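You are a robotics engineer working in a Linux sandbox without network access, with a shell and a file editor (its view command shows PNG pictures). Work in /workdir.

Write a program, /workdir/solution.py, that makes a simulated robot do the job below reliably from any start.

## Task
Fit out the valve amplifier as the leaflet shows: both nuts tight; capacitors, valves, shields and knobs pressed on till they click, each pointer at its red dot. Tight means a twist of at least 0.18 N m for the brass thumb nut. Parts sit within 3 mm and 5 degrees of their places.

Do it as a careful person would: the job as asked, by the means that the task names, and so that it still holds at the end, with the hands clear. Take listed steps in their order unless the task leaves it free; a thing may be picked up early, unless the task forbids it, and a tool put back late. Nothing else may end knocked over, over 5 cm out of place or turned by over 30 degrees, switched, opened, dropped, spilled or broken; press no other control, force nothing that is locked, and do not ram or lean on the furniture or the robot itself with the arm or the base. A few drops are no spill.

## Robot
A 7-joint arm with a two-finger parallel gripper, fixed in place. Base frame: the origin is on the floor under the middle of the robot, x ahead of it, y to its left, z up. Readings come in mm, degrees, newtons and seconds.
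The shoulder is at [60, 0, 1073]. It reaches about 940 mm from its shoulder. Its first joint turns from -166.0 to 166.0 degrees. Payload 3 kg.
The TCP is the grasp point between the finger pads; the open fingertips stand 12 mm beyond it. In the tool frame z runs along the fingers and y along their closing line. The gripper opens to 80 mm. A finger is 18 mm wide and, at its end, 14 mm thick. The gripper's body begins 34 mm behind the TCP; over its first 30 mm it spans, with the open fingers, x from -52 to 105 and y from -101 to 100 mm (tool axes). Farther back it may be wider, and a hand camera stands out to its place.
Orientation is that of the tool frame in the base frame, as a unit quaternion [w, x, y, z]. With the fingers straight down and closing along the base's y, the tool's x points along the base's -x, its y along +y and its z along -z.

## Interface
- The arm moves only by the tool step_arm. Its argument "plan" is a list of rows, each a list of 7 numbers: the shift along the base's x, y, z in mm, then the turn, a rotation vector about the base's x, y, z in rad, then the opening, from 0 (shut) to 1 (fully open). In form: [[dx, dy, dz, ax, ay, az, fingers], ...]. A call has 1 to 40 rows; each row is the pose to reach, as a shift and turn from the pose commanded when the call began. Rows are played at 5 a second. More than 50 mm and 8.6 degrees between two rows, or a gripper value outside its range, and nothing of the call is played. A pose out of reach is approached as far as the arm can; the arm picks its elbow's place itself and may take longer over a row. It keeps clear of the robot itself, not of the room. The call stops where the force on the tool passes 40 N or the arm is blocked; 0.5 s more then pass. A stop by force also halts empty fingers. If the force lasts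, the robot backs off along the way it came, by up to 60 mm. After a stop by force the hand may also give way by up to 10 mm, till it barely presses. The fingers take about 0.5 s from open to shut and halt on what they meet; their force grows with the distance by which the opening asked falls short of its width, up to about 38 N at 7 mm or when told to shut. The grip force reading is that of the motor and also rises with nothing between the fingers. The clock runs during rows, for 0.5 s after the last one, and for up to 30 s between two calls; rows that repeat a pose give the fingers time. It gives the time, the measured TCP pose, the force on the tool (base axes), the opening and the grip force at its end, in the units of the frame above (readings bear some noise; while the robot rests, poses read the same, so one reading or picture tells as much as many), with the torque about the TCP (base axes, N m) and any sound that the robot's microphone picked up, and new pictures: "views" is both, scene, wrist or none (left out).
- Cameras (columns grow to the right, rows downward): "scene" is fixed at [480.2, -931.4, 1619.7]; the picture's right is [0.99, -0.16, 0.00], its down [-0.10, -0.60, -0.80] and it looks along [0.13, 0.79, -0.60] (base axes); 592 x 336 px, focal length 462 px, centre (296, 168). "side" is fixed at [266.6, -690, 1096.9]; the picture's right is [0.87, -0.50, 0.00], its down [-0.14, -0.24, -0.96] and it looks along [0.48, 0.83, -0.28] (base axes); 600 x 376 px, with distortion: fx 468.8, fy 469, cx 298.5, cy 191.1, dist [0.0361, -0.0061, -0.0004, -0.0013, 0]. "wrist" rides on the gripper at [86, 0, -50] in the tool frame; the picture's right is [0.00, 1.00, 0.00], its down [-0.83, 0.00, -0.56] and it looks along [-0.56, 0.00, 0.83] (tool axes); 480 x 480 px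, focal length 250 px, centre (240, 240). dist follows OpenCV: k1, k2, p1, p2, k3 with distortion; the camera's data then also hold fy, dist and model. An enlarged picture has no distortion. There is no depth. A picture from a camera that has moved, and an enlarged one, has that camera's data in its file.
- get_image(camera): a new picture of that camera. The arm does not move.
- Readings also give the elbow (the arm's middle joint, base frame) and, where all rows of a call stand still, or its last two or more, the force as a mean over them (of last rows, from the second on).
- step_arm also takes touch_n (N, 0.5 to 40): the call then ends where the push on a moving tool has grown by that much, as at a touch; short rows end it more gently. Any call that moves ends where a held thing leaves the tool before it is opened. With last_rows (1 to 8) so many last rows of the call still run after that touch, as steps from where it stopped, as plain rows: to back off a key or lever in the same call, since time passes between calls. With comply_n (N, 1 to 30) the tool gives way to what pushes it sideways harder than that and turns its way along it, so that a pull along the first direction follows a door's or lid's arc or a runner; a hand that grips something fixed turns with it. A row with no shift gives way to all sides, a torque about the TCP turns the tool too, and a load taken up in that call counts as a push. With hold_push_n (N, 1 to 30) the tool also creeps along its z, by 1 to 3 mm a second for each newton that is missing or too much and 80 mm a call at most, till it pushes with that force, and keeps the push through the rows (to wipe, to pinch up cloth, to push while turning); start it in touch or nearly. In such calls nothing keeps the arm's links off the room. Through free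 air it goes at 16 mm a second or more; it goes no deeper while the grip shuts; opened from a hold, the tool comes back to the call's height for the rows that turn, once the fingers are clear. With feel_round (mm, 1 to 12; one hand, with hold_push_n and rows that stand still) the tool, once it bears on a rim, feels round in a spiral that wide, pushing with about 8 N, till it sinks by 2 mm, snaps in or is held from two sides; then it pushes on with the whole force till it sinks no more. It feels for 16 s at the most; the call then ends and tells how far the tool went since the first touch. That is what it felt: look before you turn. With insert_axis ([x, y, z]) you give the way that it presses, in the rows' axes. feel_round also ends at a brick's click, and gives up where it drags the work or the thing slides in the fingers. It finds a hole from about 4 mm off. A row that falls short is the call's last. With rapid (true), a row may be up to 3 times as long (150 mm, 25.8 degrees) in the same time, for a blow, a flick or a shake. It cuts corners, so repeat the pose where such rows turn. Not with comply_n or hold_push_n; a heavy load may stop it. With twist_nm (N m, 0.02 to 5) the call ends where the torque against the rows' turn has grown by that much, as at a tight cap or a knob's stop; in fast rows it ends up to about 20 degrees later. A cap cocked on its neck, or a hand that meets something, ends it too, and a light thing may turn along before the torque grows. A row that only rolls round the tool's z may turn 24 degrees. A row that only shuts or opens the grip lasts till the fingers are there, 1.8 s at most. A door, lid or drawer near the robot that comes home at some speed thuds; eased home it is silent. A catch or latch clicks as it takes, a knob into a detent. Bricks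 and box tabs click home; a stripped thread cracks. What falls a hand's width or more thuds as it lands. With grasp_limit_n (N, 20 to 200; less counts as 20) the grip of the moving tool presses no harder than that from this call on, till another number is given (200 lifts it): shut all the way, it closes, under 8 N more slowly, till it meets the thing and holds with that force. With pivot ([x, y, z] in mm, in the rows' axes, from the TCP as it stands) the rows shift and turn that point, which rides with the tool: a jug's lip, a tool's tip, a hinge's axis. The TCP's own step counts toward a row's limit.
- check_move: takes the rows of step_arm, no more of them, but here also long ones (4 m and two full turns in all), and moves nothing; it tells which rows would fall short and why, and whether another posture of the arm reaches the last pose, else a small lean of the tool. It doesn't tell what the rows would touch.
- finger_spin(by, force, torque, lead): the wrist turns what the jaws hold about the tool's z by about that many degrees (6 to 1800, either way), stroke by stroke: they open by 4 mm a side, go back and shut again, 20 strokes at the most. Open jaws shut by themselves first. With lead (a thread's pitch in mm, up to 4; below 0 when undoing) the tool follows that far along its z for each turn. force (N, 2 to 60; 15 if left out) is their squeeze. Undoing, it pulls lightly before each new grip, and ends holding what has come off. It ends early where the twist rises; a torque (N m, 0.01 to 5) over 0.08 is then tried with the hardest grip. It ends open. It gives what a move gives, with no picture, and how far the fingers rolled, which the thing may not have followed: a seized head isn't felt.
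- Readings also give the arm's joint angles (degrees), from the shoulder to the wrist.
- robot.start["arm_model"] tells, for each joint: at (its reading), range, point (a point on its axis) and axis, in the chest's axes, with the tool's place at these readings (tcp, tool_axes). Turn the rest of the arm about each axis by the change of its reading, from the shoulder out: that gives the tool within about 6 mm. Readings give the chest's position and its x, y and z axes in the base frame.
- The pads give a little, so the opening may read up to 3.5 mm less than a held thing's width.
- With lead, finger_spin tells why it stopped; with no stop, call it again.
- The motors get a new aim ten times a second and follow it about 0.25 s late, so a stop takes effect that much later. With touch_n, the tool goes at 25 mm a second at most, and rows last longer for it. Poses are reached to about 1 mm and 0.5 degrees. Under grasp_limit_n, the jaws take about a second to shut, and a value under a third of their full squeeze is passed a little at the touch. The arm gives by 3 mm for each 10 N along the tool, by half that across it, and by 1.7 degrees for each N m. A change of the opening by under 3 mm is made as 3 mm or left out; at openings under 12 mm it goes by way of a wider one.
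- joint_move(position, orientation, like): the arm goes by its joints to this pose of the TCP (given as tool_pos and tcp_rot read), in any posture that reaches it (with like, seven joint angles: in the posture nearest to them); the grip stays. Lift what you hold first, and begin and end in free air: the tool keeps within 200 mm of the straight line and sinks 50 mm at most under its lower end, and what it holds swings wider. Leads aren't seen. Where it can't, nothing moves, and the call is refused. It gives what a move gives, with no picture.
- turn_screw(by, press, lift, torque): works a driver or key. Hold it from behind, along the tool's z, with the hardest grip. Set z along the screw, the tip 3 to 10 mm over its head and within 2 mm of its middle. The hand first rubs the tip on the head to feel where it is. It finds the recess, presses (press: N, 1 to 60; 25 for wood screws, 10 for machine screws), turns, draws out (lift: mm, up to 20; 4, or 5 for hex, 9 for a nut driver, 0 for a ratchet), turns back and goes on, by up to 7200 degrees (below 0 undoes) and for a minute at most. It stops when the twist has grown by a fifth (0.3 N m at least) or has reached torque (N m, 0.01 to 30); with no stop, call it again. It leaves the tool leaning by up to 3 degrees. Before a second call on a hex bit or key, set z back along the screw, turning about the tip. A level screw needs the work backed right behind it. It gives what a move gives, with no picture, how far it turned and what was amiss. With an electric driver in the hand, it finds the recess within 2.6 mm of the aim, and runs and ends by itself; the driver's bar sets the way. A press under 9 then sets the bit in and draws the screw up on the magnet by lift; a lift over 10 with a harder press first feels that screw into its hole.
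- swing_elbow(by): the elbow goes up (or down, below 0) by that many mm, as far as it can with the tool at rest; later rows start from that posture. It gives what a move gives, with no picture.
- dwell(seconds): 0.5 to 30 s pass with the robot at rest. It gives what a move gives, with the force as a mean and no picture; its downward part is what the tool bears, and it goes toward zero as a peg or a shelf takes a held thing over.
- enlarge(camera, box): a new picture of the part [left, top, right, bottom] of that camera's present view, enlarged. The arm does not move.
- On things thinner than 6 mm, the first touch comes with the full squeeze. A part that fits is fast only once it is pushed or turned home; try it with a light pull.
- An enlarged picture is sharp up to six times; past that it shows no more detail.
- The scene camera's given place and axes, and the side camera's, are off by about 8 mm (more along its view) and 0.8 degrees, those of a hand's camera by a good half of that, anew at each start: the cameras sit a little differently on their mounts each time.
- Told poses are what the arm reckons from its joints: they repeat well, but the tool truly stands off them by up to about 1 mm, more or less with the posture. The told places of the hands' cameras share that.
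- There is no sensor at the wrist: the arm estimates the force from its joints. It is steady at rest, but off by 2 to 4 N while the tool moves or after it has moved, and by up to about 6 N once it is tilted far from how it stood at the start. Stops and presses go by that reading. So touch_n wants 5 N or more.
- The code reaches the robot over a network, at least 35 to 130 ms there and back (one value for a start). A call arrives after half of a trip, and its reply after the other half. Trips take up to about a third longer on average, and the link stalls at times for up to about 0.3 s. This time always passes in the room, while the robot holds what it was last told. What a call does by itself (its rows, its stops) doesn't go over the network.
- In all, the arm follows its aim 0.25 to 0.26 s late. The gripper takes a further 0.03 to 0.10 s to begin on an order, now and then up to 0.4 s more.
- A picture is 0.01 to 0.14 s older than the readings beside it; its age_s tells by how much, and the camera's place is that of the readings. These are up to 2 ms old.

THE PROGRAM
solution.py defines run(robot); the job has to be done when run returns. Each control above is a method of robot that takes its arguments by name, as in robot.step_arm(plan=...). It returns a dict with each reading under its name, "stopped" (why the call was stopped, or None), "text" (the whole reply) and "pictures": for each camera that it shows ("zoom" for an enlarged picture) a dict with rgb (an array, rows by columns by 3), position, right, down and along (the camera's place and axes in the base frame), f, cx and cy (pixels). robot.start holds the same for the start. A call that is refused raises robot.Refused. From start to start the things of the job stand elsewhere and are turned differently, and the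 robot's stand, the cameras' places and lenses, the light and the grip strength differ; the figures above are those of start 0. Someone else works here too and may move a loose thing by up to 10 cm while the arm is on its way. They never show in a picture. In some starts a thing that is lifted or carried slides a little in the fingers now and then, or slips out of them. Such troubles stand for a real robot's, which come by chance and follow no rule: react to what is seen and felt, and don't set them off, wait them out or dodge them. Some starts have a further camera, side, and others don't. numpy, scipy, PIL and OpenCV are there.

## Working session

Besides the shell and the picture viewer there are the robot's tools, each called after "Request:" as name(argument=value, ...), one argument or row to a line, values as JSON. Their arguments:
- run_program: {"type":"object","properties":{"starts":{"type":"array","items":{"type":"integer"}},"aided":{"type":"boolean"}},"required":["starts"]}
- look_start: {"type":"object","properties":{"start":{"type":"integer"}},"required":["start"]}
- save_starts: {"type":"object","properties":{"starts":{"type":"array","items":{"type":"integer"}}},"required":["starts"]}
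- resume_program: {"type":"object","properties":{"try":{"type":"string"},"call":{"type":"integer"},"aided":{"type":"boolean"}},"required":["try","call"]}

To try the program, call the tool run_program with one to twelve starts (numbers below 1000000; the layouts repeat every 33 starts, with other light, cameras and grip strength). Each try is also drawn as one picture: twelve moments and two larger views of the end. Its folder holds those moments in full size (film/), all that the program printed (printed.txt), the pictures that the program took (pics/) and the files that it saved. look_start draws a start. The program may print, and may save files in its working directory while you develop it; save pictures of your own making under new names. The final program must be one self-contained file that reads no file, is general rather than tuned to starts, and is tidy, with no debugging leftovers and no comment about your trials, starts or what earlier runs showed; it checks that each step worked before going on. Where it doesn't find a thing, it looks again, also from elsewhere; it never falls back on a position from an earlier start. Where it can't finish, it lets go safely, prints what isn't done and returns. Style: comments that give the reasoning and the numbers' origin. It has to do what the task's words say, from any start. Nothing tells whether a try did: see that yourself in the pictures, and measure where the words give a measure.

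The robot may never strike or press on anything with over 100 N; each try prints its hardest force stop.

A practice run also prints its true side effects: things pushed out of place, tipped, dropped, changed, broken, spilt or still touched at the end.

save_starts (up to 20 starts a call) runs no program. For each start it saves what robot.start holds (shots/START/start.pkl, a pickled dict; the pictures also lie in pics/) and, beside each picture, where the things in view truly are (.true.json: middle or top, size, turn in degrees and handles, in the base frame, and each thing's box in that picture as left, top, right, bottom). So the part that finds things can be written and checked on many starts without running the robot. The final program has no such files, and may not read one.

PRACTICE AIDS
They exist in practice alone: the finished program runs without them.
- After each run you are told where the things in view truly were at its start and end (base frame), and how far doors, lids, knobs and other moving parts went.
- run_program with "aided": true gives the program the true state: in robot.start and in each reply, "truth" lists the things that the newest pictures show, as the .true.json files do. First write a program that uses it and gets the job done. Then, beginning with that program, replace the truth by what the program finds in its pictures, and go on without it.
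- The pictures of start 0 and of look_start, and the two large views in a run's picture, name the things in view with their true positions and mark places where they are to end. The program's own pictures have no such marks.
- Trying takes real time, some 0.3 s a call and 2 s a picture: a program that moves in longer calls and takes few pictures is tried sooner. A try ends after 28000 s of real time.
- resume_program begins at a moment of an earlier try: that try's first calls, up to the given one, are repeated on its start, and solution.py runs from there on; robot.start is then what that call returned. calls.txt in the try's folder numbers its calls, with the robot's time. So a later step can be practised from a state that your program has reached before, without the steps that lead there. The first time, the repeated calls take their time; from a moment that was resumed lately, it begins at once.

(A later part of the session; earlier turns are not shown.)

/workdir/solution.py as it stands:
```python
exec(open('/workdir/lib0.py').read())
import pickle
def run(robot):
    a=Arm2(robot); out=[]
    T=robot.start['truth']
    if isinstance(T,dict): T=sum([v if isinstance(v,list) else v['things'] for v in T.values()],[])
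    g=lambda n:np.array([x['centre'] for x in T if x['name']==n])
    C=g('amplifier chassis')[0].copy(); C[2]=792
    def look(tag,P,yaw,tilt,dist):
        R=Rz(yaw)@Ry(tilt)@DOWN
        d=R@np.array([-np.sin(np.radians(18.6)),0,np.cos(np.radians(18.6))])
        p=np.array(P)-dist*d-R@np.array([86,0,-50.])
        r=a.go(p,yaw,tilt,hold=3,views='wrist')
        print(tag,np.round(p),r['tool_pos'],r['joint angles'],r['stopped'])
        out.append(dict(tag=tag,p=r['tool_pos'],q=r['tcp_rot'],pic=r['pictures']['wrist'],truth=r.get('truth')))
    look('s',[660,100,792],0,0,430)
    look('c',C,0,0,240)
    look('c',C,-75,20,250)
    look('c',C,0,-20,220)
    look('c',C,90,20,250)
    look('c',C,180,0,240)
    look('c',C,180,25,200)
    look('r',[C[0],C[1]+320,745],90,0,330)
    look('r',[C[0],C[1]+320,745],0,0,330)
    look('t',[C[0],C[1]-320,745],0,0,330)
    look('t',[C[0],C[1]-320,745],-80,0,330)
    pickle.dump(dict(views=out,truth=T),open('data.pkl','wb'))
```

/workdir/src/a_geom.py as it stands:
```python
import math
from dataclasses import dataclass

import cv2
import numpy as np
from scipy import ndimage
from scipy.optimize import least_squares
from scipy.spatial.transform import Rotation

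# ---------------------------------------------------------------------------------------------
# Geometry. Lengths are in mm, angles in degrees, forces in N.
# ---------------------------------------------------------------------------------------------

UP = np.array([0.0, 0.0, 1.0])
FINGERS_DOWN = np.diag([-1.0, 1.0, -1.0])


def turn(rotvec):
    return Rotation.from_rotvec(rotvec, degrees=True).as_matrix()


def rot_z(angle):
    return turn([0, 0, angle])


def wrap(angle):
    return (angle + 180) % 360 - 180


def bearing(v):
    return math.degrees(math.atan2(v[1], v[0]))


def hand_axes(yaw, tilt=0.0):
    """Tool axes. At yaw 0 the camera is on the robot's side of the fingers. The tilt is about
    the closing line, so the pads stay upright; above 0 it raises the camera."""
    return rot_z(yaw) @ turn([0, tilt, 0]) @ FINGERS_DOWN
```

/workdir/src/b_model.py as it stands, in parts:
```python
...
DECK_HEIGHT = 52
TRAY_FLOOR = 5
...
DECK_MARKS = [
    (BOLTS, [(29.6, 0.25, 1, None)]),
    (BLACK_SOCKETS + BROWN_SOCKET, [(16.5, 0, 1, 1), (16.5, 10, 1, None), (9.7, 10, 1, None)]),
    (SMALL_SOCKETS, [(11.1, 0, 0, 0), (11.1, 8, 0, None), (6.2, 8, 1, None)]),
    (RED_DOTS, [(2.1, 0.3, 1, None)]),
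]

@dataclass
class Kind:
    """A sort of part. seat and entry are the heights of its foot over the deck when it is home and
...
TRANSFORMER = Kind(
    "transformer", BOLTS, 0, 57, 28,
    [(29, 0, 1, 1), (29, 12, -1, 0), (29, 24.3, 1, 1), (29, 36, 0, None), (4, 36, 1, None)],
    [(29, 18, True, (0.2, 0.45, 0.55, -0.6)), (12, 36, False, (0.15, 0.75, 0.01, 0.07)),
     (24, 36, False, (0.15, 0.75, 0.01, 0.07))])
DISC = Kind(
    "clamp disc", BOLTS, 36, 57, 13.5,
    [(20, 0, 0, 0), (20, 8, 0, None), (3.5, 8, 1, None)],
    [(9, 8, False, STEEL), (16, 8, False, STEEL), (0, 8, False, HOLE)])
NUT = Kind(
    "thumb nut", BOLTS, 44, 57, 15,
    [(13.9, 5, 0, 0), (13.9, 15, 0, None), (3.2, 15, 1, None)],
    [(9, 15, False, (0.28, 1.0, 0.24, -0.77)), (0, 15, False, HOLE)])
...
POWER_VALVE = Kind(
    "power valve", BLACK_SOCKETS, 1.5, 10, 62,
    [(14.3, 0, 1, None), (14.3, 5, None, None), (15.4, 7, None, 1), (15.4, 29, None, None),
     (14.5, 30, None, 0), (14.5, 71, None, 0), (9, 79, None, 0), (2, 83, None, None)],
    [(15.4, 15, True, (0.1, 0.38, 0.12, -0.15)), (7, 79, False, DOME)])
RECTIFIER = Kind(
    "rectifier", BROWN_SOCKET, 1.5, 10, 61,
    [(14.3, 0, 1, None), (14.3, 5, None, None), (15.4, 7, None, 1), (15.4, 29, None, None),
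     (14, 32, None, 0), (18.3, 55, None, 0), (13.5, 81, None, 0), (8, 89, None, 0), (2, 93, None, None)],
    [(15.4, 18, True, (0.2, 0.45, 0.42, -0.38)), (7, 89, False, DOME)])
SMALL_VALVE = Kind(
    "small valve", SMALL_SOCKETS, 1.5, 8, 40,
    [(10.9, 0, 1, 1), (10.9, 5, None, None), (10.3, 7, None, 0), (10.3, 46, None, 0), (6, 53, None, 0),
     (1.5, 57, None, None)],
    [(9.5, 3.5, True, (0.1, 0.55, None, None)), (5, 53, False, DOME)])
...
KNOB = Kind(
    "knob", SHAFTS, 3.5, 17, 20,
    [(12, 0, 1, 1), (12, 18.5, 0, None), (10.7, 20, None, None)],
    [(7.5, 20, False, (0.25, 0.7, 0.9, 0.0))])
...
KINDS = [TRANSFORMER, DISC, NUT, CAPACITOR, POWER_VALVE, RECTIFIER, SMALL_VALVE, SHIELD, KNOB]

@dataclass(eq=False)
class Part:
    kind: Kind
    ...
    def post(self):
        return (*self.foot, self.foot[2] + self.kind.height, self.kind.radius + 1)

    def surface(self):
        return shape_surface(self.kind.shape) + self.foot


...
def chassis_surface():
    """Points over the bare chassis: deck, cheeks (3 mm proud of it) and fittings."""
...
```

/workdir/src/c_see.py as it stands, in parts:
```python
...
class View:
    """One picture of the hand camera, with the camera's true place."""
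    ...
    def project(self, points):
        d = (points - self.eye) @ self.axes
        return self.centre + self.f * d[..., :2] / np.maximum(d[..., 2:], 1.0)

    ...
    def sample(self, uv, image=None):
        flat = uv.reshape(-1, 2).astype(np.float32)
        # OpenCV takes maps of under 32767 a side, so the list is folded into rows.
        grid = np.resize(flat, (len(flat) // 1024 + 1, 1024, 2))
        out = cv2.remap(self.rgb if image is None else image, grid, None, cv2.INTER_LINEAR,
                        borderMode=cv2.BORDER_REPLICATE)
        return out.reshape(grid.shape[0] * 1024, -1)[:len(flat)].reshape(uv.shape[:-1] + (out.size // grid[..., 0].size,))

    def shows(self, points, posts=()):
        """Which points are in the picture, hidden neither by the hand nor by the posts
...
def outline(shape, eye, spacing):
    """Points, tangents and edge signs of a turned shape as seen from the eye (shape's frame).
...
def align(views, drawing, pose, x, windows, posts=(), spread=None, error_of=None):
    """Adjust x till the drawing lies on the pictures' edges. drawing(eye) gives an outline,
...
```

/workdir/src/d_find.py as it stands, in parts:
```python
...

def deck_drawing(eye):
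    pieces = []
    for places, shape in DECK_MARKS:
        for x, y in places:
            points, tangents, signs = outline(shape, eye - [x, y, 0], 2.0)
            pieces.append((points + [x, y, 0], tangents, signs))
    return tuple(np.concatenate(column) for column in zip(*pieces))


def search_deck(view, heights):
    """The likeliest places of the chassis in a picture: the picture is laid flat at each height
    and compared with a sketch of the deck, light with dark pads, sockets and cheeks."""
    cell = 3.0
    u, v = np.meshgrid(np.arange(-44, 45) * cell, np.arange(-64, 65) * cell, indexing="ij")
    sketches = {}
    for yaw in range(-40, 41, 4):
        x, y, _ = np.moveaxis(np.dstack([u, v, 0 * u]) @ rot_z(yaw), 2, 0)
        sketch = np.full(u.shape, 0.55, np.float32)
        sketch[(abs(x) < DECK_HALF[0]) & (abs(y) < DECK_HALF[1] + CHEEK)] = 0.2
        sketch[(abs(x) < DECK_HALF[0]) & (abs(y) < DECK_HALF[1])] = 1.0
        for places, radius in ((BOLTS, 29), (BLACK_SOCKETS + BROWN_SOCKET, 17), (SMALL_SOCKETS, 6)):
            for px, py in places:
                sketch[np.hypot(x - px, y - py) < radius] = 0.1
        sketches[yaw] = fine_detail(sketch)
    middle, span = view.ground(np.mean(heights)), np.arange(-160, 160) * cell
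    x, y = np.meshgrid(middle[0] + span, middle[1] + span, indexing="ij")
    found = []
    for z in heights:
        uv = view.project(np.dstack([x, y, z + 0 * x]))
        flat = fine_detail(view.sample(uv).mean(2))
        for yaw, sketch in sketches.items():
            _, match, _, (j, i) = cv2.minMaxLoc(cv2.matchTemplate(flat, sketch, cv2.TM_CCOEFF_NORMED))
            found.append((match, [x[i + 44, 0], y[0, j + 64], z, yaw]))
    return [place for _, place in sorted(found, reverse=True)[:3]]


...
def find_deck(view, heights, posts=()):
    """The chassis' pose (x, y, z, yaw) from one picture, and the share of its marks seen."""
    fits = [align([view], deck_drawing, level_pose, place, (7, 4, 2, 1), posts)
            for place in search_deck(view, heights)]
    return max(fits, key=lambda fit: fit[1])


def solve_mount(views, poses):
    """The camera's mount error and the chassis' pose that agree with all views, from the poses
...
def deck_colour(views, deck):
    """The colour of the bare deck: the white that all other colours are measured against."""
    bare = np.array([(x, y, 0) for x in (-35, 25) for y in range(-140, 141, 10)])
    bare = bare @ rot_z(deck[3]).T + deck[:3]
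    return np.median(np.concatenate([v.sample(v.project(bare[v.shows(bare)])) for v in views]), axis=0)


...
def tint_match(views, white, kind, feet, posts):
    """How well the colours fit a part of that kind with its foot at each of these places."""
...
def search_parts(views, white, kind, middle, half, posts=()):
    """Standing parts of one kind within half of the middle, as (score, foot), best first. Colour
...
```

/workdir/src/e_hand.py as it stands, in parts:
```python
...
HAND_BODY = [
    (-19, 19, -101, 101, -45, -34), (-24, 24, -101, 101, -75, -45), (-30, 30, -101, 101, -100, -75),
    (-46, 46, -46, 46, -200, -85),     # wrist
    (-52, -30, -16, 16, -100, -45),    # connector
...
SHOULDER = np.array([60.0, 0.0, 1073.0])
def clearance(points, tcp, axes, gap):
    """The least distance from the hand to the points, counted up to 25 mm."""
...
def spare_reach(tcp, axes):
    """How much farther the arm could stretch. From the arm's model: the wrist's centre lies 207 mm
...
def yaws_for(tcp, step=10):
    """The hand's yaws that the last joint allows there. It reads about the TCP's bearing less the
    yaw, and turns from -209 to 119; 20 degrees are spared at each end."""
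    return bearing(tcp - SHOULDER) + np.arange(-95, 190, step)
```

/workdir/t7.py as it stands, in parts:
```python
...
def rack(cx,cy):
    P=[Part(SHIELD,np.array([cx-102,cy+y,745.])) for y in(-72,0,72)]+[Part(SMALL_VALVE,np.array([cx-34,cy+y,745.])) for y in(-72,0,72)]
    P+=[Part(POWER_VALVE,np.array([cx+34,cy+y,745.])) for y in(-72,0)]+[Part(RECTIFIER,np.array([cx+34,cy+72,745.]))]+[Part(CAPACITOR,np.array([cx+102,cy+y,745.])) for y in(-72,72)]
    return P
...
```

```bash
cd /workdir; python3 - <<'E'
s=open('src/e_hand.py').read()
s=s.replace('''    (-19, 19, -101, 101, -45, -34), (-24, 24, -101, 101, -75, -45), (-30, 30, -101, 101, -100, -75),
''','''    (-19, 19, -101, 101, -44, -34), (-21, 21, -101, 101, -55, -44),
    (-24, 24, -101, 101, -75, -55), (-30, 30, -101, 101, -100, -75),
''')
open('src/e_hand.py','w').write(s)
E
cat > src/f_arm.py <<'E'


class Trouble(Exception):
    """A step didn't go as meant."""


class Arm:
    """Moves the hand between poses given as TCP, yaw and tilt, and takes its pictures."""

    def __init__(self, robot):
        self.robot = robot
        self.mount_error = np.zeros(6)
        self.offsets = []
        self.note(robot.start)
        self.opening = self.gap

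    def note(self, reply):
        """Takes in the readings. The told camera place is steadier than the TCP's reading, which
        bears a fixed error of a millimetre or so; all places here are in the camera's terms."""
        self.reply = reply
        self.gap = reply["finger_gap"]
        if "wrist" in reply.get("pictures", {}):
            self.view = View(reply["pictures"]["wrist"], self.mount_error, self.gap)
            self.offsets.append(reply["tool_pos"] - self.view.tcp)
        self.tcp = reply["tool_pos"] - np.median(self.offsets or [np.zeros(3)], axis=0)
        w, x, y, z = reply["tcp_rot"]
        self.axes = Rotation.from_quat([x, y, z, w]).as_matrix()
        # The last joint tells which of the yaws 360 degrees apart the hand is at.
        about = bearing(self.tcp - SHOULDER) - reply["joint angles"][6]
        self.yaw = about + wrap(bearing(self.axes[:, 1]) - 90 - about)
        self.lean = Rotation.from_matrix(rot_z(-self.yaw) @ self.axes @ FINGERS_DOWN).as_rotvec(degrees=True)
        self.tilt = self.lean[1]
        return reply

    def step(self, rows, **options):
        plan = [[*map(float, row), float(np.clip(self.opening / 80, 0, 1))] for row in rows]
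        return self.note(self.robot.step_arm(plan=plan, **options))

    def stay(self, rows, **options):
        return self.step(np.zeros((rows, 6)), **options)

    def move(self, *stations, pace=40, rest=1, views=None, **options):
        """Through the stations (TCP, or TCP, yaw and tilt), at up to pace mm and 8 degrees a row.
        Each leg eases in and out, so that the lagging arm doesn't cut the corners."""
        at, yaw, lean = self.tcp, self.yaw, self.lean
        poses = []
        for station in stations:
            to, to_yaw, to_tilt = station if isinstance(station, tuple) else (station, yaw, lean[1])
            to_lean = np.array([0, to_tilt, 0])
            swing = abs(to_yaw - yaw) + np.linalg.norm(to_lean - lean)
            n = max(1, math.ceil(max(np.linalg.norm(to - at) / pace, swing / 8)))
            shares = np.cumsum([0.3, 0.7, *[1] * (n - 2), 0.7, 0.3, 0]) / n if n > 1 else [1, 1]
            poses += [(at + t * (to - at), rot_z(yaw + t * (to_yaw - yaw)) @ turn(lean + t * (to_lean - lean))
                       @ FINGERS_DOWN) for t in shares]
            at, yaw, lean = to, to_yaw, to_lean
        poses += poses[-1:] * rest
        base, base_axes = self.tcp, self.axes
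        while poses:
            now, poses = poses[:40], poses[40:]
            if views and not poses:
                options["views"] = views
            reply = self.step([[*(p - base), *Rotation.from_matrix(axes @ base_axes.T).as_rotvec()]
                               for p, axes in now], **options)
            if reply["stopped"]:
                return reply["stopped"]
            base, base_axes = now[-1]
        return None

    def travel(self, *stations, **options):
        """A move through free air, where any stop is a trouble."""
        stopped = self.move(*stations, **options)
        if stopped:
            raise Trouble(f"the arm was stopped on its way ({stopped})")

    def grip(self, opening):
        self.opening = opening
        self.stay(3)

    def look(self):
        self.note(self.robot.get_image(camera="wrist"))
        return self.view

    def zoom(self, points):
        """An enlarged picture of the square round these points."""
        told = View({**self.plain_picture(), "rgb": np.zeros((1, 1, 3))}, self.mount_error, self.gap)
        uv = told.project(np.asarray(points))
        half = int(np.clip(np.ptp(uv, axis=0).max() / 2 + 12, 48, 240))
        u, v = np.clip((uv.min(0) + uv.max(0)) / 2, half, 480 - half).astype(int).tolist()
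        reply = self.robot.enlarge(camera="wrist", box=[u - half, v - half, u + half, v + half])
        return View(reply["pictures"]["zoom"], self.mount_error, self.gap)

    def plain_picture(self):
        """The hand camera's data as they stand now."""
        right, down, along = (self.axes @ MOUNT_AXES).T
        return dict(self.robot.start["pictures"]["wrist"], position=self.tcp + self.axes @ MOUNT_AT,
                    right=right, down=down, along=along)

    @property
    def push(self):
        return self.reply["wrist_force"][2]
E
cat > src/g_job.py <<'E'


# ---------------------------------------------------------------------------------------------
# The job
# ---------------------------------------------------------------------------------------------

# The rack's frame: origin in its middle. Holder rings, and the middle of its near rim.
RACK_RINGS = [([(34, y) for y in (-72, 0, 72)], 14.3), ([(-34, y) for y in (-72, 0, 72)], 10.9)]
RACK_RIM = -141.0


def rack_drawing(eye):
    return marks_drawing([(places, [(r, 0, 1, 1), (r, 5, 1, None)]) for places, r in RACK_RINGS], eye)


@dataclass
class Hold:
    """A part in the fingers: its foot in tool axes, the hand's tilt at which it stands upright,
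    and the hand's yaw at which a knob's pointer lies along the base's x."""
    kind: Kind
    foot: np.ndarray
    tilt: float
    zero_yaw: float
    gap: float
    home: np.ndarray


class Job:
    def __init__(self, robot):
        self.robot = robot
        self.arm = Arm(robot)
        self.deck = None
        self.white = None
        self.loose = []
        self.fitted = []
        self.hold = None
        self.rack = None
        self.rack_drawn = 0.0

    # ----- what stands where -----

    def on_deck(self, place, z=0.0):
        return self.deck[:3] + rot_z(self.deck[3]) @ [*place, z]

    @property
    def floor(self):
        return self.deck[2] - DECK_HEIGHT + TRAY_FLOOR

    def standing(self, but=None):
        fitted = [Part(kind, self.on_deck(place, kind.seat)) for kind, place in self.fitted]
        return [part for part in self.loose + fitted if part is not but]

    def posts(self, but=None):
        return [part.post for part in self.standing(but)]

    def obstacles(self, near, but=None):
        points = np.concatenate([chassis_surface() @ rot_z(self.deck[3]).T + self.deck[:3]]
                                + [part.surface() for part in self.standing(but)])
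        return points[(np.hypot(*(points - near)[:, :2].T) < 150) & (points[:, 2] > near[2] - 30)]

    def safe_height(self):
        """The TCP's height at which the fingers and what they hold pass 15 mm over everything."""
        top = max([self.deck[2] + 57] + [post[3] for post in self.posts()])
        return top + 15 + max(16, self.hold.kind.grip if self.hold else 0)

    def go_over(self, tcp, yaw, tilt, **options):
        """Up, across and down to the TCP."""
        arm = self.arm
        z = max(self.safe_height(), min(arm.tcp[2], tcp[2]))
        stations = [(np.r_[tcp[:2], max(z, tcp[2])], yaw, tilt)]
        if arm.tcp[2] < z - 3:
            stations.insert(0, np.r_[arm.tcp[:2], z])
        if tcp[2] < z - 1:
            stations.append(tcp)
        arm.travel(*stations, **options)

    # ----- looking -----

    def view_of(self, point, yaw, tilt, distance):
        """A picture with the point in the middle of the camera's gaze, or as near to that as the
        arm reaches."""
        axes = hand_axes(yaw, tilt)
        tcp = point - axes @ (distance * GAZE + MOUNT_AT)
        while spare_reach(tcp, axes) < 10:
            tcp = tcp + 0.01 * (SHOULDER - tcp) * [1, 1, 0]
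        if self.deck is None:
            self.arm.travel((tcp, yaw, tilt), rest=2, views="wrist")
        else:
            self.go_over(tcp, yaw, tilt, rest=2, views="wrist")
        return self.arm.view

    def find_chassis(self):
        """Looks down on the bench from high up, at one place after another."""
        heights = range(700, 900, 15) if self.deck is None else [self.deck[2]]
        for x, y in ((660, 100), (620, -200), (620, 380), (480, 100), (760, 100)):
            view = self.view_of(np.array([x, y, SHOULDER[2] - 280]), 0, 0, 430)
            deck, share = find_deck(view, heights)
            if share > 0.55:
                self.deck = deck
                return
        raise Trouble("the chassis is not to be seen")

    def calibrate(self):
        """The camera sits some mm off its told place. Views of the deck with the hand turned
        and tilted in several ways tell that error, since the deck stays where it is."""
        for _ in range(3):
            self.find_chassis()
            views = [self.view_of(self.deck[:3], yaw, tilt, distance) for yaw, tilt, distance in
                     ((0, 0, 240), (-70, 20, 250), (0, -20, 230), (90, 20, 250), (165, 0, 240), (165, 20, 210))]
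            error, deck, share = solve_mount(views, [find_deck(view, [self.deck[2]])[0] for view in views])
            log('calibrated', error, deck, share)
            if share > 0.8:
                self.arm.mount_error, self.deck = error, deck
                self.white = deck_colour(views, deck)
                return
        raise Trouble("the views of the chassis don't agree")

    def track_deck(self, view):
        """Brings the chassis' place up to date. Returns how far it has moved."""
        posts = self.posts() + self.held_post()
        deck, share = align([view], deck_drawing, level_pose, self.deck, (4, 2, 1, 1), posts, [3, 3, 0.5, 1])
        log('deck', deck - self.deck, share)
        if share < 0.55:
            deck, share = find_deck(view, [self.deck[2]], self.held_post())
            log('deck searched', deck - self.deck, share)
            if share < 0.5:
                before = self.deck
                self.find_chassis()
                return max(5.0, np.linalg.norm(self.deck[:2] - before[:2]))
        moved = np.linalg.norm(deck[:2] - self.deck[:2]) + 2.5 * abs(deck[3] - self.deck[3])
        self.deck = deck
        return moved

    def held_post(self):
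        if not self.hold:
            return []
        return [Part(self.hold.kind, self.arm.tcp + self.arm.axes @ self.hold.foot).post]

    def missing(self, kind):
        have = [p.kind for p in self.loose] + [k for k, _ in self.fitted] + [self.hold and self.hold.kind]
        return len(kind.places) - sum(k is kind for k in have)

    def survey(self, middle, yaws):
        """Two pictures of the bench round the middle; what is known to be there is checked,
        and what is missing is sought."""
        middle = np.r_[middle[:2], self.floor]
        views = [self.view_of(middle, yaw, 0, 360) for yaw in yaws]
        for part in list(self.loose):
            shown = [v for v in views if v.shows(part.foot + np.outer([0, part.kind.height], UP)).all()]
            if len(shown) == len(views) and self.score(views, part) < 0.3:
                self.loose.remove(part)
        # The small valve is the least distinct, so it is sought among what the others leave.
        for kind in sorted(KINDS, key=lambda kind: kind is SMALL_VALVE):
            if self.missing(kind) > 0:
                for score, foot in search_parts(views, self.white, kind, middle, 230, self.posts()):
                    taken = any(np.hypot(*(foot - p.foot)[:2]) < p.kind.radius + kind.radius - 5
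                                for p in self.standing())
                    if score > 0.38 and not taken and self.missing(kind) > 0:
                        self.loose.append(Part(kind, foot))
                        log('found', kind.name, foot, score)

    def score(self, views, part):
        posts = self.posts(part)
        foot, share = align(views, part.kind.drawing, level_pose, part.foot, (3, 1.5, 1), posts, [3, 3, 0.5])
        return share * tint_match(views, self.white, part.kind, foot[None], posts)[0]

    def find_parts(self, kinds):
        """Looks beside the chassis, then wider, till all parts of these kinds are found."""
        spots = [((-10, 320), (90, 0)), ((-10, -320), (0, -80)), ((0, 0), (-40, 60)),
                 ((-10, 460), (10, 100)), ((-10, -460), (-90, -10)), ((-10, 300), (160, -40)), ((-10, -300), (50, 140))]
        for place, yaws in spots:
            if all(self.missing(kind) <= 0 for kind in kinds):
                return
            self.survey(self.on_deck(place), yaws)

    # ----- choosing the grasp -----

    def best_yaw(self, points, tcp, tilt, gap, yaws=None):
        """Of the hand's yaws at this tilt, the best as (merit, room, yaw): room counts up to 12 mm,
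        and a yaw near the last joint's middle a little."""
        best = (-99.0, -99.0, 0.0)
        for yaw in yaws_for(tcp) if yaws is None else yaws:
            axes = hand_axes(yaw, tilt)
            if spare_reach(tcp, axes) > 0:
                room = clearance(points, tcp, axes, gap)
                best = max(best, (min(room, 12) - abs(yaw - bearing(tcp - SHOULDER)) / 60, room, yaw))
        return best

    def seat_obstacles(self, kind, place):
        """What the hand has to keep clear of at the seat: all but what lies under the part."""
        seat = self.on_deck(place, kind.seat)
        points = self.obstacles(seat + kind.grip * UP)
        return points[(np.hypot(*(points - seat)[:, :2].T) > kind.radius + 1) & (points[:, 2] > seat[2] + 1)]

    def plan(self, part, place, pointer=None):
        """The hand's yaw and tilt for taking the part, and the least room that the hand then has
        there or at the seat. The hand stays upright where it can."""
        kind = part.kind
        here, there = part.foot + kind.grip * UP, self.on_deck(place, kind.seat + kind.grip)
        around_here, around_there = self.obstacles(here, part), self.seat_obstacles(kind, place)
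        best = (-999.0, -99.0, 0.0, 0.0)
        for tilt in (0, -5, 5, -10, 10, -15, 15, -20, 20, -25, 25) if kind.grip > 15 else (0,):
            if best[0] > 12 - 0.3 * abs(tilt):
                break
            merit, room, yaw = self.best_yaw(around_there, there, tilt, 2 * kind.radius + 8)
            # A knob has to be taken with the hand at the right angle to its pointer.
            yaws = None if pointer is None else [yaw + wrap(pointer - self.deck[3])]
            merit_here, room_here, yaw = self.best_yaw(around_here, here, tilt, 2 * kind.radius + 14, yaws)
            best = max(best, (min(merit, merit_here) - 0.3 * abs(tilt), min(room, room_here), yaw, tilt))
        return best[1:]

    # ----- the rack -----

    def rack_guess(self):
        """The rack's pose from the valves that stand in its rings."""
        big = [p.foot for p in self.loose if p.kind in (POWER_VALVE, RECTIFIER)]
        small = [p.foot for p in self.loose if p.kind is SMALL_VALVE]
        rings = np.array([(*place, 0) for places, _ in RACK_RINGS for place in places])
        best = (0, None)
        for a in big:
            for b in small:
                if abs(np.linalg.norm(a - b) - 68) < 4:
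                    yaw = bearing(a - b)
                    for y in (-72, 0, 72):
                        middle = (a + b) / 2 - rot_z(yaw) @ [0, y, 0]
                        spots = rings @ rot_z(yaw).T + middle
                        hits = sum(np.linalg.norm(spots - foot, axis=1).min() < 8 for foot in big + small)
                        if hits > best[0]:
                            best = (hits, np.r_[middle, yaw])
        return best[1]

    def slide_rack(self, distance):
        """Pinches the rack's near rim and slides it by so much along its own x."""
        arm = self.arm
        views = [self.view_of(self.rack[:3], self.rack[3] + yaw, 0, 270) for yaw in (0, 90)]
        posts = [post for post in self.posts() if post[4] > 0]
        self.rack, share = align(views, lambda eye: rack_drawing(eye), level_pose, self.rack, (6, 3, 1.5, 1),
                                 [(x, y, z0 + 8, z1, r - 2) for x, y, z0, z1, r in posts], [5, 5, 1, 2])
        log('rack', self.rack, share)
        if share < 0.4:
            raise Trouble("the rack is not where it was")
        axes = rot_z(self.rack[3])
        options = []
        for y in (36, -36):
            # Midway between two shields; the fingertips end 2.5 mm over the rack's floor.
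            tcp = np.r_[(self.rack[:3] + axes @ [RACK_RIM, y, 0])[:2], self.floor + 14.5]
            options.append((clearance(self.obstacles(tcp), tcp, hand_axes(self.rack[3] + 90), 22) + y / 100, tcp))
        room, tcp = max(options, key=lambda option: option[0])
        log('pinch', room, tcp)
        if room < 0.5:
            raise Trouble("there is no room to take hold of the rack")
        arm.opening = 22
        self.go_over(tcp + 30 * UP, self.rack[3] + 90, 0, rest=2)
        arm.travel((tcp + 22 * UP, self.rack[3] + 90, 0), rest=2)
        if arm.move((tcp, self.rack[3] + 90, 0), pace=5, touch_n=6):
            raise Trouble("the hand met something over the rack's rim")
        arm.grip(0)
        log('pinched', arm.gap)
        start = arm.tcp
        if 2 < arm.gap < 12:
            arm.move(start + axes @ [distance, 0, 0], pace=5, touch_n=20)
        shift = (arm.tcp - start) * [1, 1, 0]
        arm.grip(20)
        arm.travel(arm.tcp + 30 * UP, pace=8)
        for part in self.loose:
            if (abs((part.foot - self.rack[:3]) @ axes) < [145, 115, 20]).all():
                part.foot = part.foot + shift
        self.rack[:3] += shift
        self.rack_drawn -= shift @ axes[:, 0]

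    def draw_within_reach(self, part, place):
        """The rack's far corner may lie beyond a hand that leans by 20 degrees; then the rack is
        drawn nearer, as far as needed and no farther than the bench can carry it."""
        self.rack = self.rack_guess()
        if self.rack is None:
            return
        tcp, away = part.foot + part.kind.grip * UP, rot_z(self.rack[3])[:, 0]
        for distance in range(0, 80, 5):
            if spare_reach(tcp - distance * away, hand_axes(self.rack[3] + 20, -20)) > 2:
                break
        if distance:
            self.slide_rack(-max(distance, 20))

    # ----- taking -----

    def pointer(self, view, foot):
        """The bearing of the white line on a knob's top."""
        angles = np.arange(0, 360, 1.0)
        ray = np.c_[np.cos(np.radians(angles)), np.sin(np.radians(angles)), 0 * angles]
        points = foot + KNOB.height * UP + ray[:, None] * np.linspace(5, 9.5, 10)[:, None]
        # The knob is red, so the line stands out best in green and blue.
        light = view.sample(view.project(points))[..., 1:].mean((1, 2))
        off = wrap(angles - angles[ndimage.gaussian_filter1d(light, 6, mode="wrap").argmax()])
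        weight = np.clip(light - (light.max() + light[(abs(off) > 25) & (abs(off) < 45)].mean()) / 2, 0, None)
        weight *= abs(off) < 25
        return wrap(angles[abs(off).argmin()] + weight @ off / weight.sum())

    def close_look(self, part):
        """The part's exact place from an enlarged picture; None if it isn't there."""
        kind = part.kind
        reach = kind.radius + 6
        view = self.arm.zoom([part.foot + [x, y, z] for x in (-reach, reach) for y in (-reach, reach)
                              for z in (0, kind.height)])
        posts = self.posts(part)
        foot, share = align([view], kind.drawing, level_pose, part.foot, (4, 2, 1, 0.6), posts, [3, 3, 0.05])
        tint = tint_match([view], self.white, kind, foot[None], posts)[0]
        log('close', kind.name, foot, foot - part.foot, share, tint)
        if share * tint < 0.25:
            return None
        part.foot = foot
        return view

    def choose(self, kind):
        if not any(part.kind is kind for part in self.loose):
            self.find_parts([kind])
        parts = [part for part in self.loose if part.kind is kind]
        if not parts:
            raise Trouble(f"no {kind.name} is to be seen")
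        return min(parts, key=lambda part: np.linalg.norm(part.foot - SHOULDER))

    def take(self, kind, place):
        arm = self.arm
        part = self.choose(kind)
        room, yaw, tilt = self.plan(part, place)
        if room < 6 or abs(tilt) > 20:
            self.draw_within_reach(part, place)
            room, yaw, tilt = self.plan(part, place)
        log('plan', kind.name, room, yaw, tilt)
        if room < 0:
            raise Trouble(f"there is no room to take the {kind.name}")
        arm.opening = min(80, 2 * kind.radius + 14)
        over = (kind.height + 30) * UP
        self.go_over(part.foot + over, yaw, tilt if kind is not KNOB else 0, rest=2)
        view = self.close_look(part)
        if view is None:
            self.loose.remove(part)
            self.survey(part.foot, (0, 90) if part.foot[1] > self.deck[1] else (0, -80))
            raise Trouble(f"the {kind.name} is not where it was")
        pointer = 0.0
        if kind is KNOB:
            pointer = self.pointer(view, part.foot)
            room, yaw, tilt = self.plan(part, place, pointer)
            log('pointer', pointer, room, yaw, tilt)
            arm.travel((part.foot + over, yaw, tilt))
        tcp = part.foot + kind.grip * UP
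        arm.travel((part.foot + (kind.height + 20) * UP, yaw, tilt), rest=2)
        stopped = arm.move((tcp, yaw, tilt), pace=5, rest=2, touch_n=7)
        log('down', arm.tcp - tcp, arm.yaw - yaw, arm.lean, stopped)
        if arm.tcp[2] > tcp[2] + 2.5:
            raise Trouble(f"the hand met something over the {kind.name}")
        foot = (part.foot - arm.tcp) @ arm.axes * [1, 0, 1]
        arm.grip(0)
        log('gripped', arm.gap, arm.reply['gripper_force'], arm.reply['wrist_force'])
        self.loose.remove(part)
        if not -5 < arm.gap - 2 * kind.radius < 2:
            arm.grip(min(80, max(arm.gap, 2 * kind.radius) + 14))
            raise Trouble(f"the fingers shut to {arm.gap} mm, not on a {kind.name}")
        self.hold = Hold(kind, foot, arm.tilt, arm.yaw - pointer, arm.gap, part.foot)
        self.check_hold()
        arm.travel(arm.tcp + 12 * UP, pace=6, rest=0)

    def held_pose(self, x):
        """Where the held part is if it has slid by x[:2] across and along the hand and turned by
        x[2] about the closing line."""
        arm, hold = self.arm, self.hold
        upright = hand_axes(0, hold.tilt).T
        axes = self.in_view.tool_axes @ turn([0, x[2], 0])
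        return axes @ upright, self.in_view.tcp + self.in_view.tool_axes @ [x[0], 0, x[1]] + axes @ hold.foot

    def check_hold(self):
        arm, hold = self.arm, self.hold
        kind = hold.kind
        foot = arm.tcp + arm.axes @ hold.foot
        reach = kind.radius + 4
        self.in_view = arm.zoom([foot + [x, y, z] for x in (-reach, reach) for y in (-reach, reach)
                                 for z in (-6, kind.height + 4)])
        shape = kind.shape[2:] if kind in (POWER_VALVE, RECTIFIER, SMALL_VALVE) else kind.shape
        x, share = align([self.in_view], lambda eye: outline(shape, eye, 1.0), self.held_pose, np.zeros(3),
                         (3, 1.5, 0.8, 0.5), spread=[3, 3, 4])
        log('held', kind.name, x, share, arm.gap)
        keep('held', kind=kind.name, view=self.in_view, foot=hold.foot, tilt=hold.tilt, x=x)

    # ----- fitting -----

    def seat_pose(self, place, height, yaw):
        """The hand's pose that has the held part upright with its foot so high over the deck."""
        hold = self.hold
        return self.on_deck(place, height) - hand_axes(yaw, hold.tilt) @ hold.foot, yaw, hold.tilt

    def foot_height(self):
        return (self.arm.tcp + self.arm.axes @ self.hold.foot)[2] - self.deck[2]

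    def bring(self, place):
        """Carries the held part to just over its fitting. Returns the hand's yaw."""
        arm, hold = self.arm, self.hold
        kind = hold.kind
        for _ in range(4):
            there = self.on_deck(place, kind.seat + kind.grip)
            yaws = [hold.zero_yaw + self.deck[3]] if kind is KNOB else None
            _, room, yaw = self.best_yaw(self.seat_obstacles(kind, place), there, hold.tilt, hold.gap + 8, yaws)
            log('bring', room, yaw)
            tcp, _, _ = self.seat_pose(place, kind.entry + 12, yaw)
            self.go_over(np.r_[tcp[:2], self.safe_height()], yaw, hold.tilt, pace=30, rest=2, views="wrist")
            if self.track_deck(arm.view) < 4:
                self.check_hold()
                return hold.zero_yaw + self.deck[3] if kind is KNOB else yaw
        raise Trouble("the chassis doesn't keep its place")

    def heard_click(self):
        return bool(re.search(r"heard:.*(snap|click)", self.arm.reply["text"]))

    def lower(self, place, yaw):
        """Lowers the held part onto its fitting till it bears."""
        arm, kind = self.arm, self.hold.kind
        arm.travel(self.seat_pose(place, kind.entry + 12, yaw), pace=20, rest=1)
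        arm.travel(self.seat_pose(place, kind.entry + 4, yaw), pace=5, rest=2)
        log('over', arm.tcp - self.seat_pose(place, kind.entry + 4, yaw)[0], arm.yaw - yaw, arm.lean, arm.reply['wrist_force'])
        stopped = arm.move(self.seat_pose(place, kind.seat - 3, yaw), pace=4, touch_n=7)
        log('lowered', self.foot_height(), arm.reply['wrist_force'], bool(stopped), self.heard_click())

    def press(self):
        """Pushes the held part home. Push fits take up to 25 N, and the force reading may be 4 N off."""
        arm = self.arm
        clicked = self.heard_click()
        for options in (dict(hold_push_n=20), dict(hold_push_n=30), dict(hold_push_n=30, feel_round=3)):
            if clicked:
                break
            arm.stay(8, insert_axis=[0, 0, -1], **options)
            clicked = self.heard_click()
            log('pressed', options, self.foot_height(), arm.reply['wrist_force'], clicked, arm.reply['stopped'])
        return clicked

    def let_go(self):
        """Eases the push off (the arm gives 0.3 mm a newton), opens and rises."""
        arm = self.arm
        if arm.push > 8:
            arm.step([[0, 0, 0.3 * (arm.push - 5), 0, 0, 0]] * 2)
        log('eased', self.foot_height(), arm.reply['wrist_force'])
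        arm.grip(min(80, 2 * self.hold.kind.radius + 10))
        kind, self.hold = self.hold.kind, None
        arm.travel(arm.tcp + (kind.height - kind.grip + 22) * UP, pace=12, rest=0)

    def tighten(self):
        """Runs the nut down its thread (1 mm pitch) till the twist rises."""
        for _ in range(8):
            reply = self.arm.note(self.robot.finger_spin(by=1080, force=20, torque=0.3, lead=1.0))
            log('spun', self.foot_height(), self.arm.yaw, reply['stopped'], reply['text'].split('\n')[-1])
            if "rose to the torque" in reply["text"]:
                return True
        return False

    def check_seat(self, kind, place):
        """How far over its seat the part is seen to be, or None if it isn't seen there."""
        seat = self.on_deck(place, kind.seat)
        part = Part(kind, seat)
        reach = kind.radius + 6
        view = self.arm.zoom([seat + [x, y, z] for x in (-reach, reach) for y in (-reach, reach)
                              for z in (0, kind.height + 6)])
        shape = kind.shape[2:] if kind in (POWER_VALVE, RECTIFIER, SMALL_VALVE) else kind.shape
        posts = [p.post for p in self.standing() if np.hypot(*(p.foot - seat)[:2]) > 5]
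        foot, share = align([view], lambda eye: outline(shape, eye, 1.0), level_pose, seat, (4, 2, 1, 0.6), posts, [0.3, 0.3, 4])
        log('seat', kind.name, foot - seat, share, wrap(self.pointer(view, foot) - self.deck[3]) if kind is KNOB else '')
        keep('seat', kind=kind.name, view=view, foot=seat)

    def fit(self, kind, place):
        self.take(kind, place)
        yaw = self.bring(place)
        self.lower(place, yaw)
        if kind in (TRANSFORMER, DISC, NUT):
            if self.foot_height() > kind.entry - 3:
                self.arm.stay(8, insert_axis=[0, 0, -1], hold_push_n=10, feel_round=3)
                log('felt', self.foot_height(), self.arm.reply['stopped'])
                self.arm.move(self.arm.tcp - (self.foot_height() - kind.seat + 3) * UP, pace=4, touch_n=7)
                log('lowered', self.foot_height())
            done = self.tighten() if kind is NUT else self.foot_height() < kind.seat + 2
        else:
            done = self.press()
        self.let_go()
        self.check_seat(kind, place)
        self.fitted.append((kind, place))
        log('DONE' if done else 'FAILED', kind.name, place)

    def do(self):
        self.calibrate()
        self.find_parts(KINDS)
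        for kind in KINDS:
            for place in kind.places:
                for attempt in range(4):
                    try:
                        self.fit(kind, place)
                        break
                    except Trouble as trouble:
                        print(trouble)
                        log('TROUBLE', trouble)
                        keep('trouble', view=self.arm.look())
                        if self.hold:
                            if self.arm.gap > 5:
                                return
                            self.hold = None
                            self.arm.grip(60)
                            self.survey(self.arm.tcp, (0, 70))
            if kind is RECTIFIER and self.rack_drawn > 5:
                self.slide_rack(self.rack_drawn)
        self.view_of(self.deck[:3], 0, 0, 330)


def run(robot):
    Job(robot).do()
E
python3 - <<'E'
s=open('/workdir/src/d_find.py').read()
s=s.replace('''def deck_drawing(eye):
    pieces = []
    for places, shape in DECK_MARKS:''','''def marks_drawing(marks, eye):
    pieces = []
    for places, shape in marks:''')
s=s.replace('''def search_deck(''','''def deck_drawing(eye):
    return marks_drawing(DECK_MARKS, eye)


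def search_deck(''')
open('/workdir/src/d_find.py','w').write(s)
s=open('/workdir/src/a_geom.py').read()
s=s.replace('import math\n','import math\nimport re\n')
open('/workdir/src/a_geom.py','w').write(s)
s=open('/workdir/src/b_model.py').read()
s=s.replace('@dataclass\nclass Kind','@dataclass(eq=False)\nclass Kind')
open('/workdir/src/b_model.py','w').write(s)
E
cat > debug.py <<'E'

# ---- development only ----
import pickle, traceback
np.set_printoptions(precision=2,suppress=True,linewidth=200)
_L=open('log.txt','w'); _K=[]; _S=dict(n=0,clock=0,truth={})
def _f(a):
    if isinstance(a,(float,np.floating)): return f'{a:.2f}'
    return str(a)
def log(*a): _L.write(f"{_S['n']:4d} {_S['clock']:6.0f} "+' '.join(_f(x) for x in a)+'\n'); _L.flush()
def keep(tag,view=None,**kw):
    if view is not None:
        kw['view']={k:(v.astype(np.uint8) if k=='rgb' else v) for k,v in view.__dict__.items() if k!='maps'}
    _K.append(dict(tag=tag,n=_S['n'],truth=_S.get('last'),**kw))
class _Spy:
    def __init__(s,r): s._r=r; s.start=r.start; s.Refused=r.Refused; s._raw=open('raw.txt','w')
    def __getattr__(s,name):
        f=getattr(s._r,name)
        def g(**kw):
            r=f(**kw); _S['n']+=1; _S['clock']=r.get('clock',_S['clock'])
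            t=[l for l in r['text'].split('\n') if not l.startswith(('clock','tool_pos','tcp_rot','wrist_force','ft_torque','finger_gap','gripper_force','joint','elbow','chest','truth','mean force'))]
            s._raw.write(f"{_S['n']} {_S['clock']} {name} { {k:v for k,v in kw.items() if k!='plan'} } {r.get('tool_pos')} F{r.get('wrist_force')} T{r.get('ft_torque')} g{r.get('finger_gap')} j{r.get('joint angles')} {t}\n"); s._raw.flush()
            if 'heard' in r['text'] and 'snap' not in r['text']: log('HEARD',t)
            if 'out of reach' in r['text']: log('REACH',t)
            if r.get('truth'): _S['last']=r['truth']
            return r
        return g
_run=run
def run(robot):
    try: _run(_Spy(robot))
    except Exception: log(traceback.format_exc()); raise
    finally: pickle.dump(_K,open('keep.pkl','wb'))
E
cat > build.sh <<'E'
cd /workdir; cat src/*.py debug.py $1 > solution.py; python3 -m py_compile solution.py
E
sh build.sh
```

```text
(no output)
```

Request:
run_program(
  starts=[0],
  aided=true,
)

```text
start 0: the program crashed; ended at 965 s after 225 calls; force stops 0; side effects: none; picture: runs/014_start0/film.png
truly, at the start (base frame, mm): amplifier chassis middle [698.0, 122.0, 794.0], turned -92.0 degrees; ring transformer middle [799.0, -148.0, 763.0], turned -91.0 degrees; clamp disc middle [719.0, -147.0, 749.0], turned -91.0 degrees; ring transformer middle [798.0, -252.0, 763.0], turned -91.0 degrees; clamp disc middle [718.0, -251.0, 749.0], turned -91.0 degrees; small valve middle [666.0, 502.0, 773.0], turned -90.0 degrees; valve shield middle [598.0, 502.0, 776.0], turned -90.0 degrees; small valve middle [666.0, 430.0, 773.0], turned -90.0 degrees; valve shield middle [598.0, 430.0, 776.0], turned -90.0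 degrees; small valve middle [666.0, 358.0, 773.0], turned -90.0 degrees; valve shield middle [598.0, 358.0, 776.0], turned -90.0 degrees; rectifier valve middle [734.0, 502.0, 791.0], turned -90.0 degrees; power valve middle [734.0, 430.0, 786.0], turned -90.0 degrees; power valve middle [734.0, 358.0, 786.0], turned -90.0 degrees; can capacitor middle [802.0, 502.0, 770.0], turned -90.0 degrees; can capacitor middle [802.0, 358.0, 770.0], turned -90.0 degrees
truly, at the end (base frame, mm): amplifier chassis middle [697.0, 122.0, 794.0], turned -92.0 degrees; ring transformer middle [754.0, 5.0, 810.0], turned -69.0 degrees; clamp disc middle [755.0, 5.0, 832.0], turned -38.0 degrees; ring transformer middle [759.0, 235.0, 810.0], turned -86.0 degrees; clamp disc middle [760.0, 235.0, 832.0], turned 124.0 degrees; small valve middle [671.0, 502.0, 773.0], turned -90.0 degrees; valve shield middle [603.0, 502.0, 776.0], turned -90.0 degrees; small valve middle [670.0, 430.0, 773.0], turned -90.0 degrees; valve shield middle [602.0, 430.0, 776.0], turned -90.0 degrees; small valve middle [670.0, 358.0, 773.0], turned -90.0 degrees; valve shield middle [602.0, 358.0, 776.0], turned -90.0 degrees; rectifier valve middle [696.0, 197.0, 840.0], turned -112.0 degrees; power valve middle [693.0, 122.0, 835.0], turned -115.0 degrees; power valve middle [691.0, 47.0, 835.0], turned -117.0 degrees; can capacitor middle [763.0, 152.0, 818.0], turned -76.0 degrees; can capacitor middle [760.0, 90.0, 817.0], turned -99.0 degrees
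the small valve is not where it was
Traceback (most recent call last):
  File "solution.py", line 1133, in do
    self.fit(kind, place)
    ~~~~~~~~^^^^^^^^^^^^^
  File "solution.py", line 1109, in fit
    self.take(kind, place)
    ~~~~~~~~~^^^^^^^^^^^^^
  File "solution.py", line 981, in take
    raise Trouble(f"the {kind.name} is not where it was")
<run_path>.Trouble: the small valve is not where it was

During handling of the above exception, another exception occurred:

Traceback (most recent call last):
  File "solution.py", line 1180, in run
    try: _run(_Spy(robot))
         ~~~~^^^^^^^^^^^^^
  File "solution.py", line 1151, in run
    Job(robot).do()
    ~~~~~~~~~~~~~^^
  File "solution.py", line 1138, in do
    keep('trouble', view=self.arm.look())
                         ~~~~~~~~~~~~~^^
  File "solution.py", line 623, in look
    self.note(self.robot.get_image(camera="wrist"))
    ~~~~~~~~~^^^^^^^^^^^^^^^^^^^^^^^^^^^^^^^^^^^^^^
  File "solution.py", line 564, in note
    self.gap = reply["finger_gap"]
               ~~~~~^^^^^^^^^^^^^^
KeyError: 'finger_gap'
```

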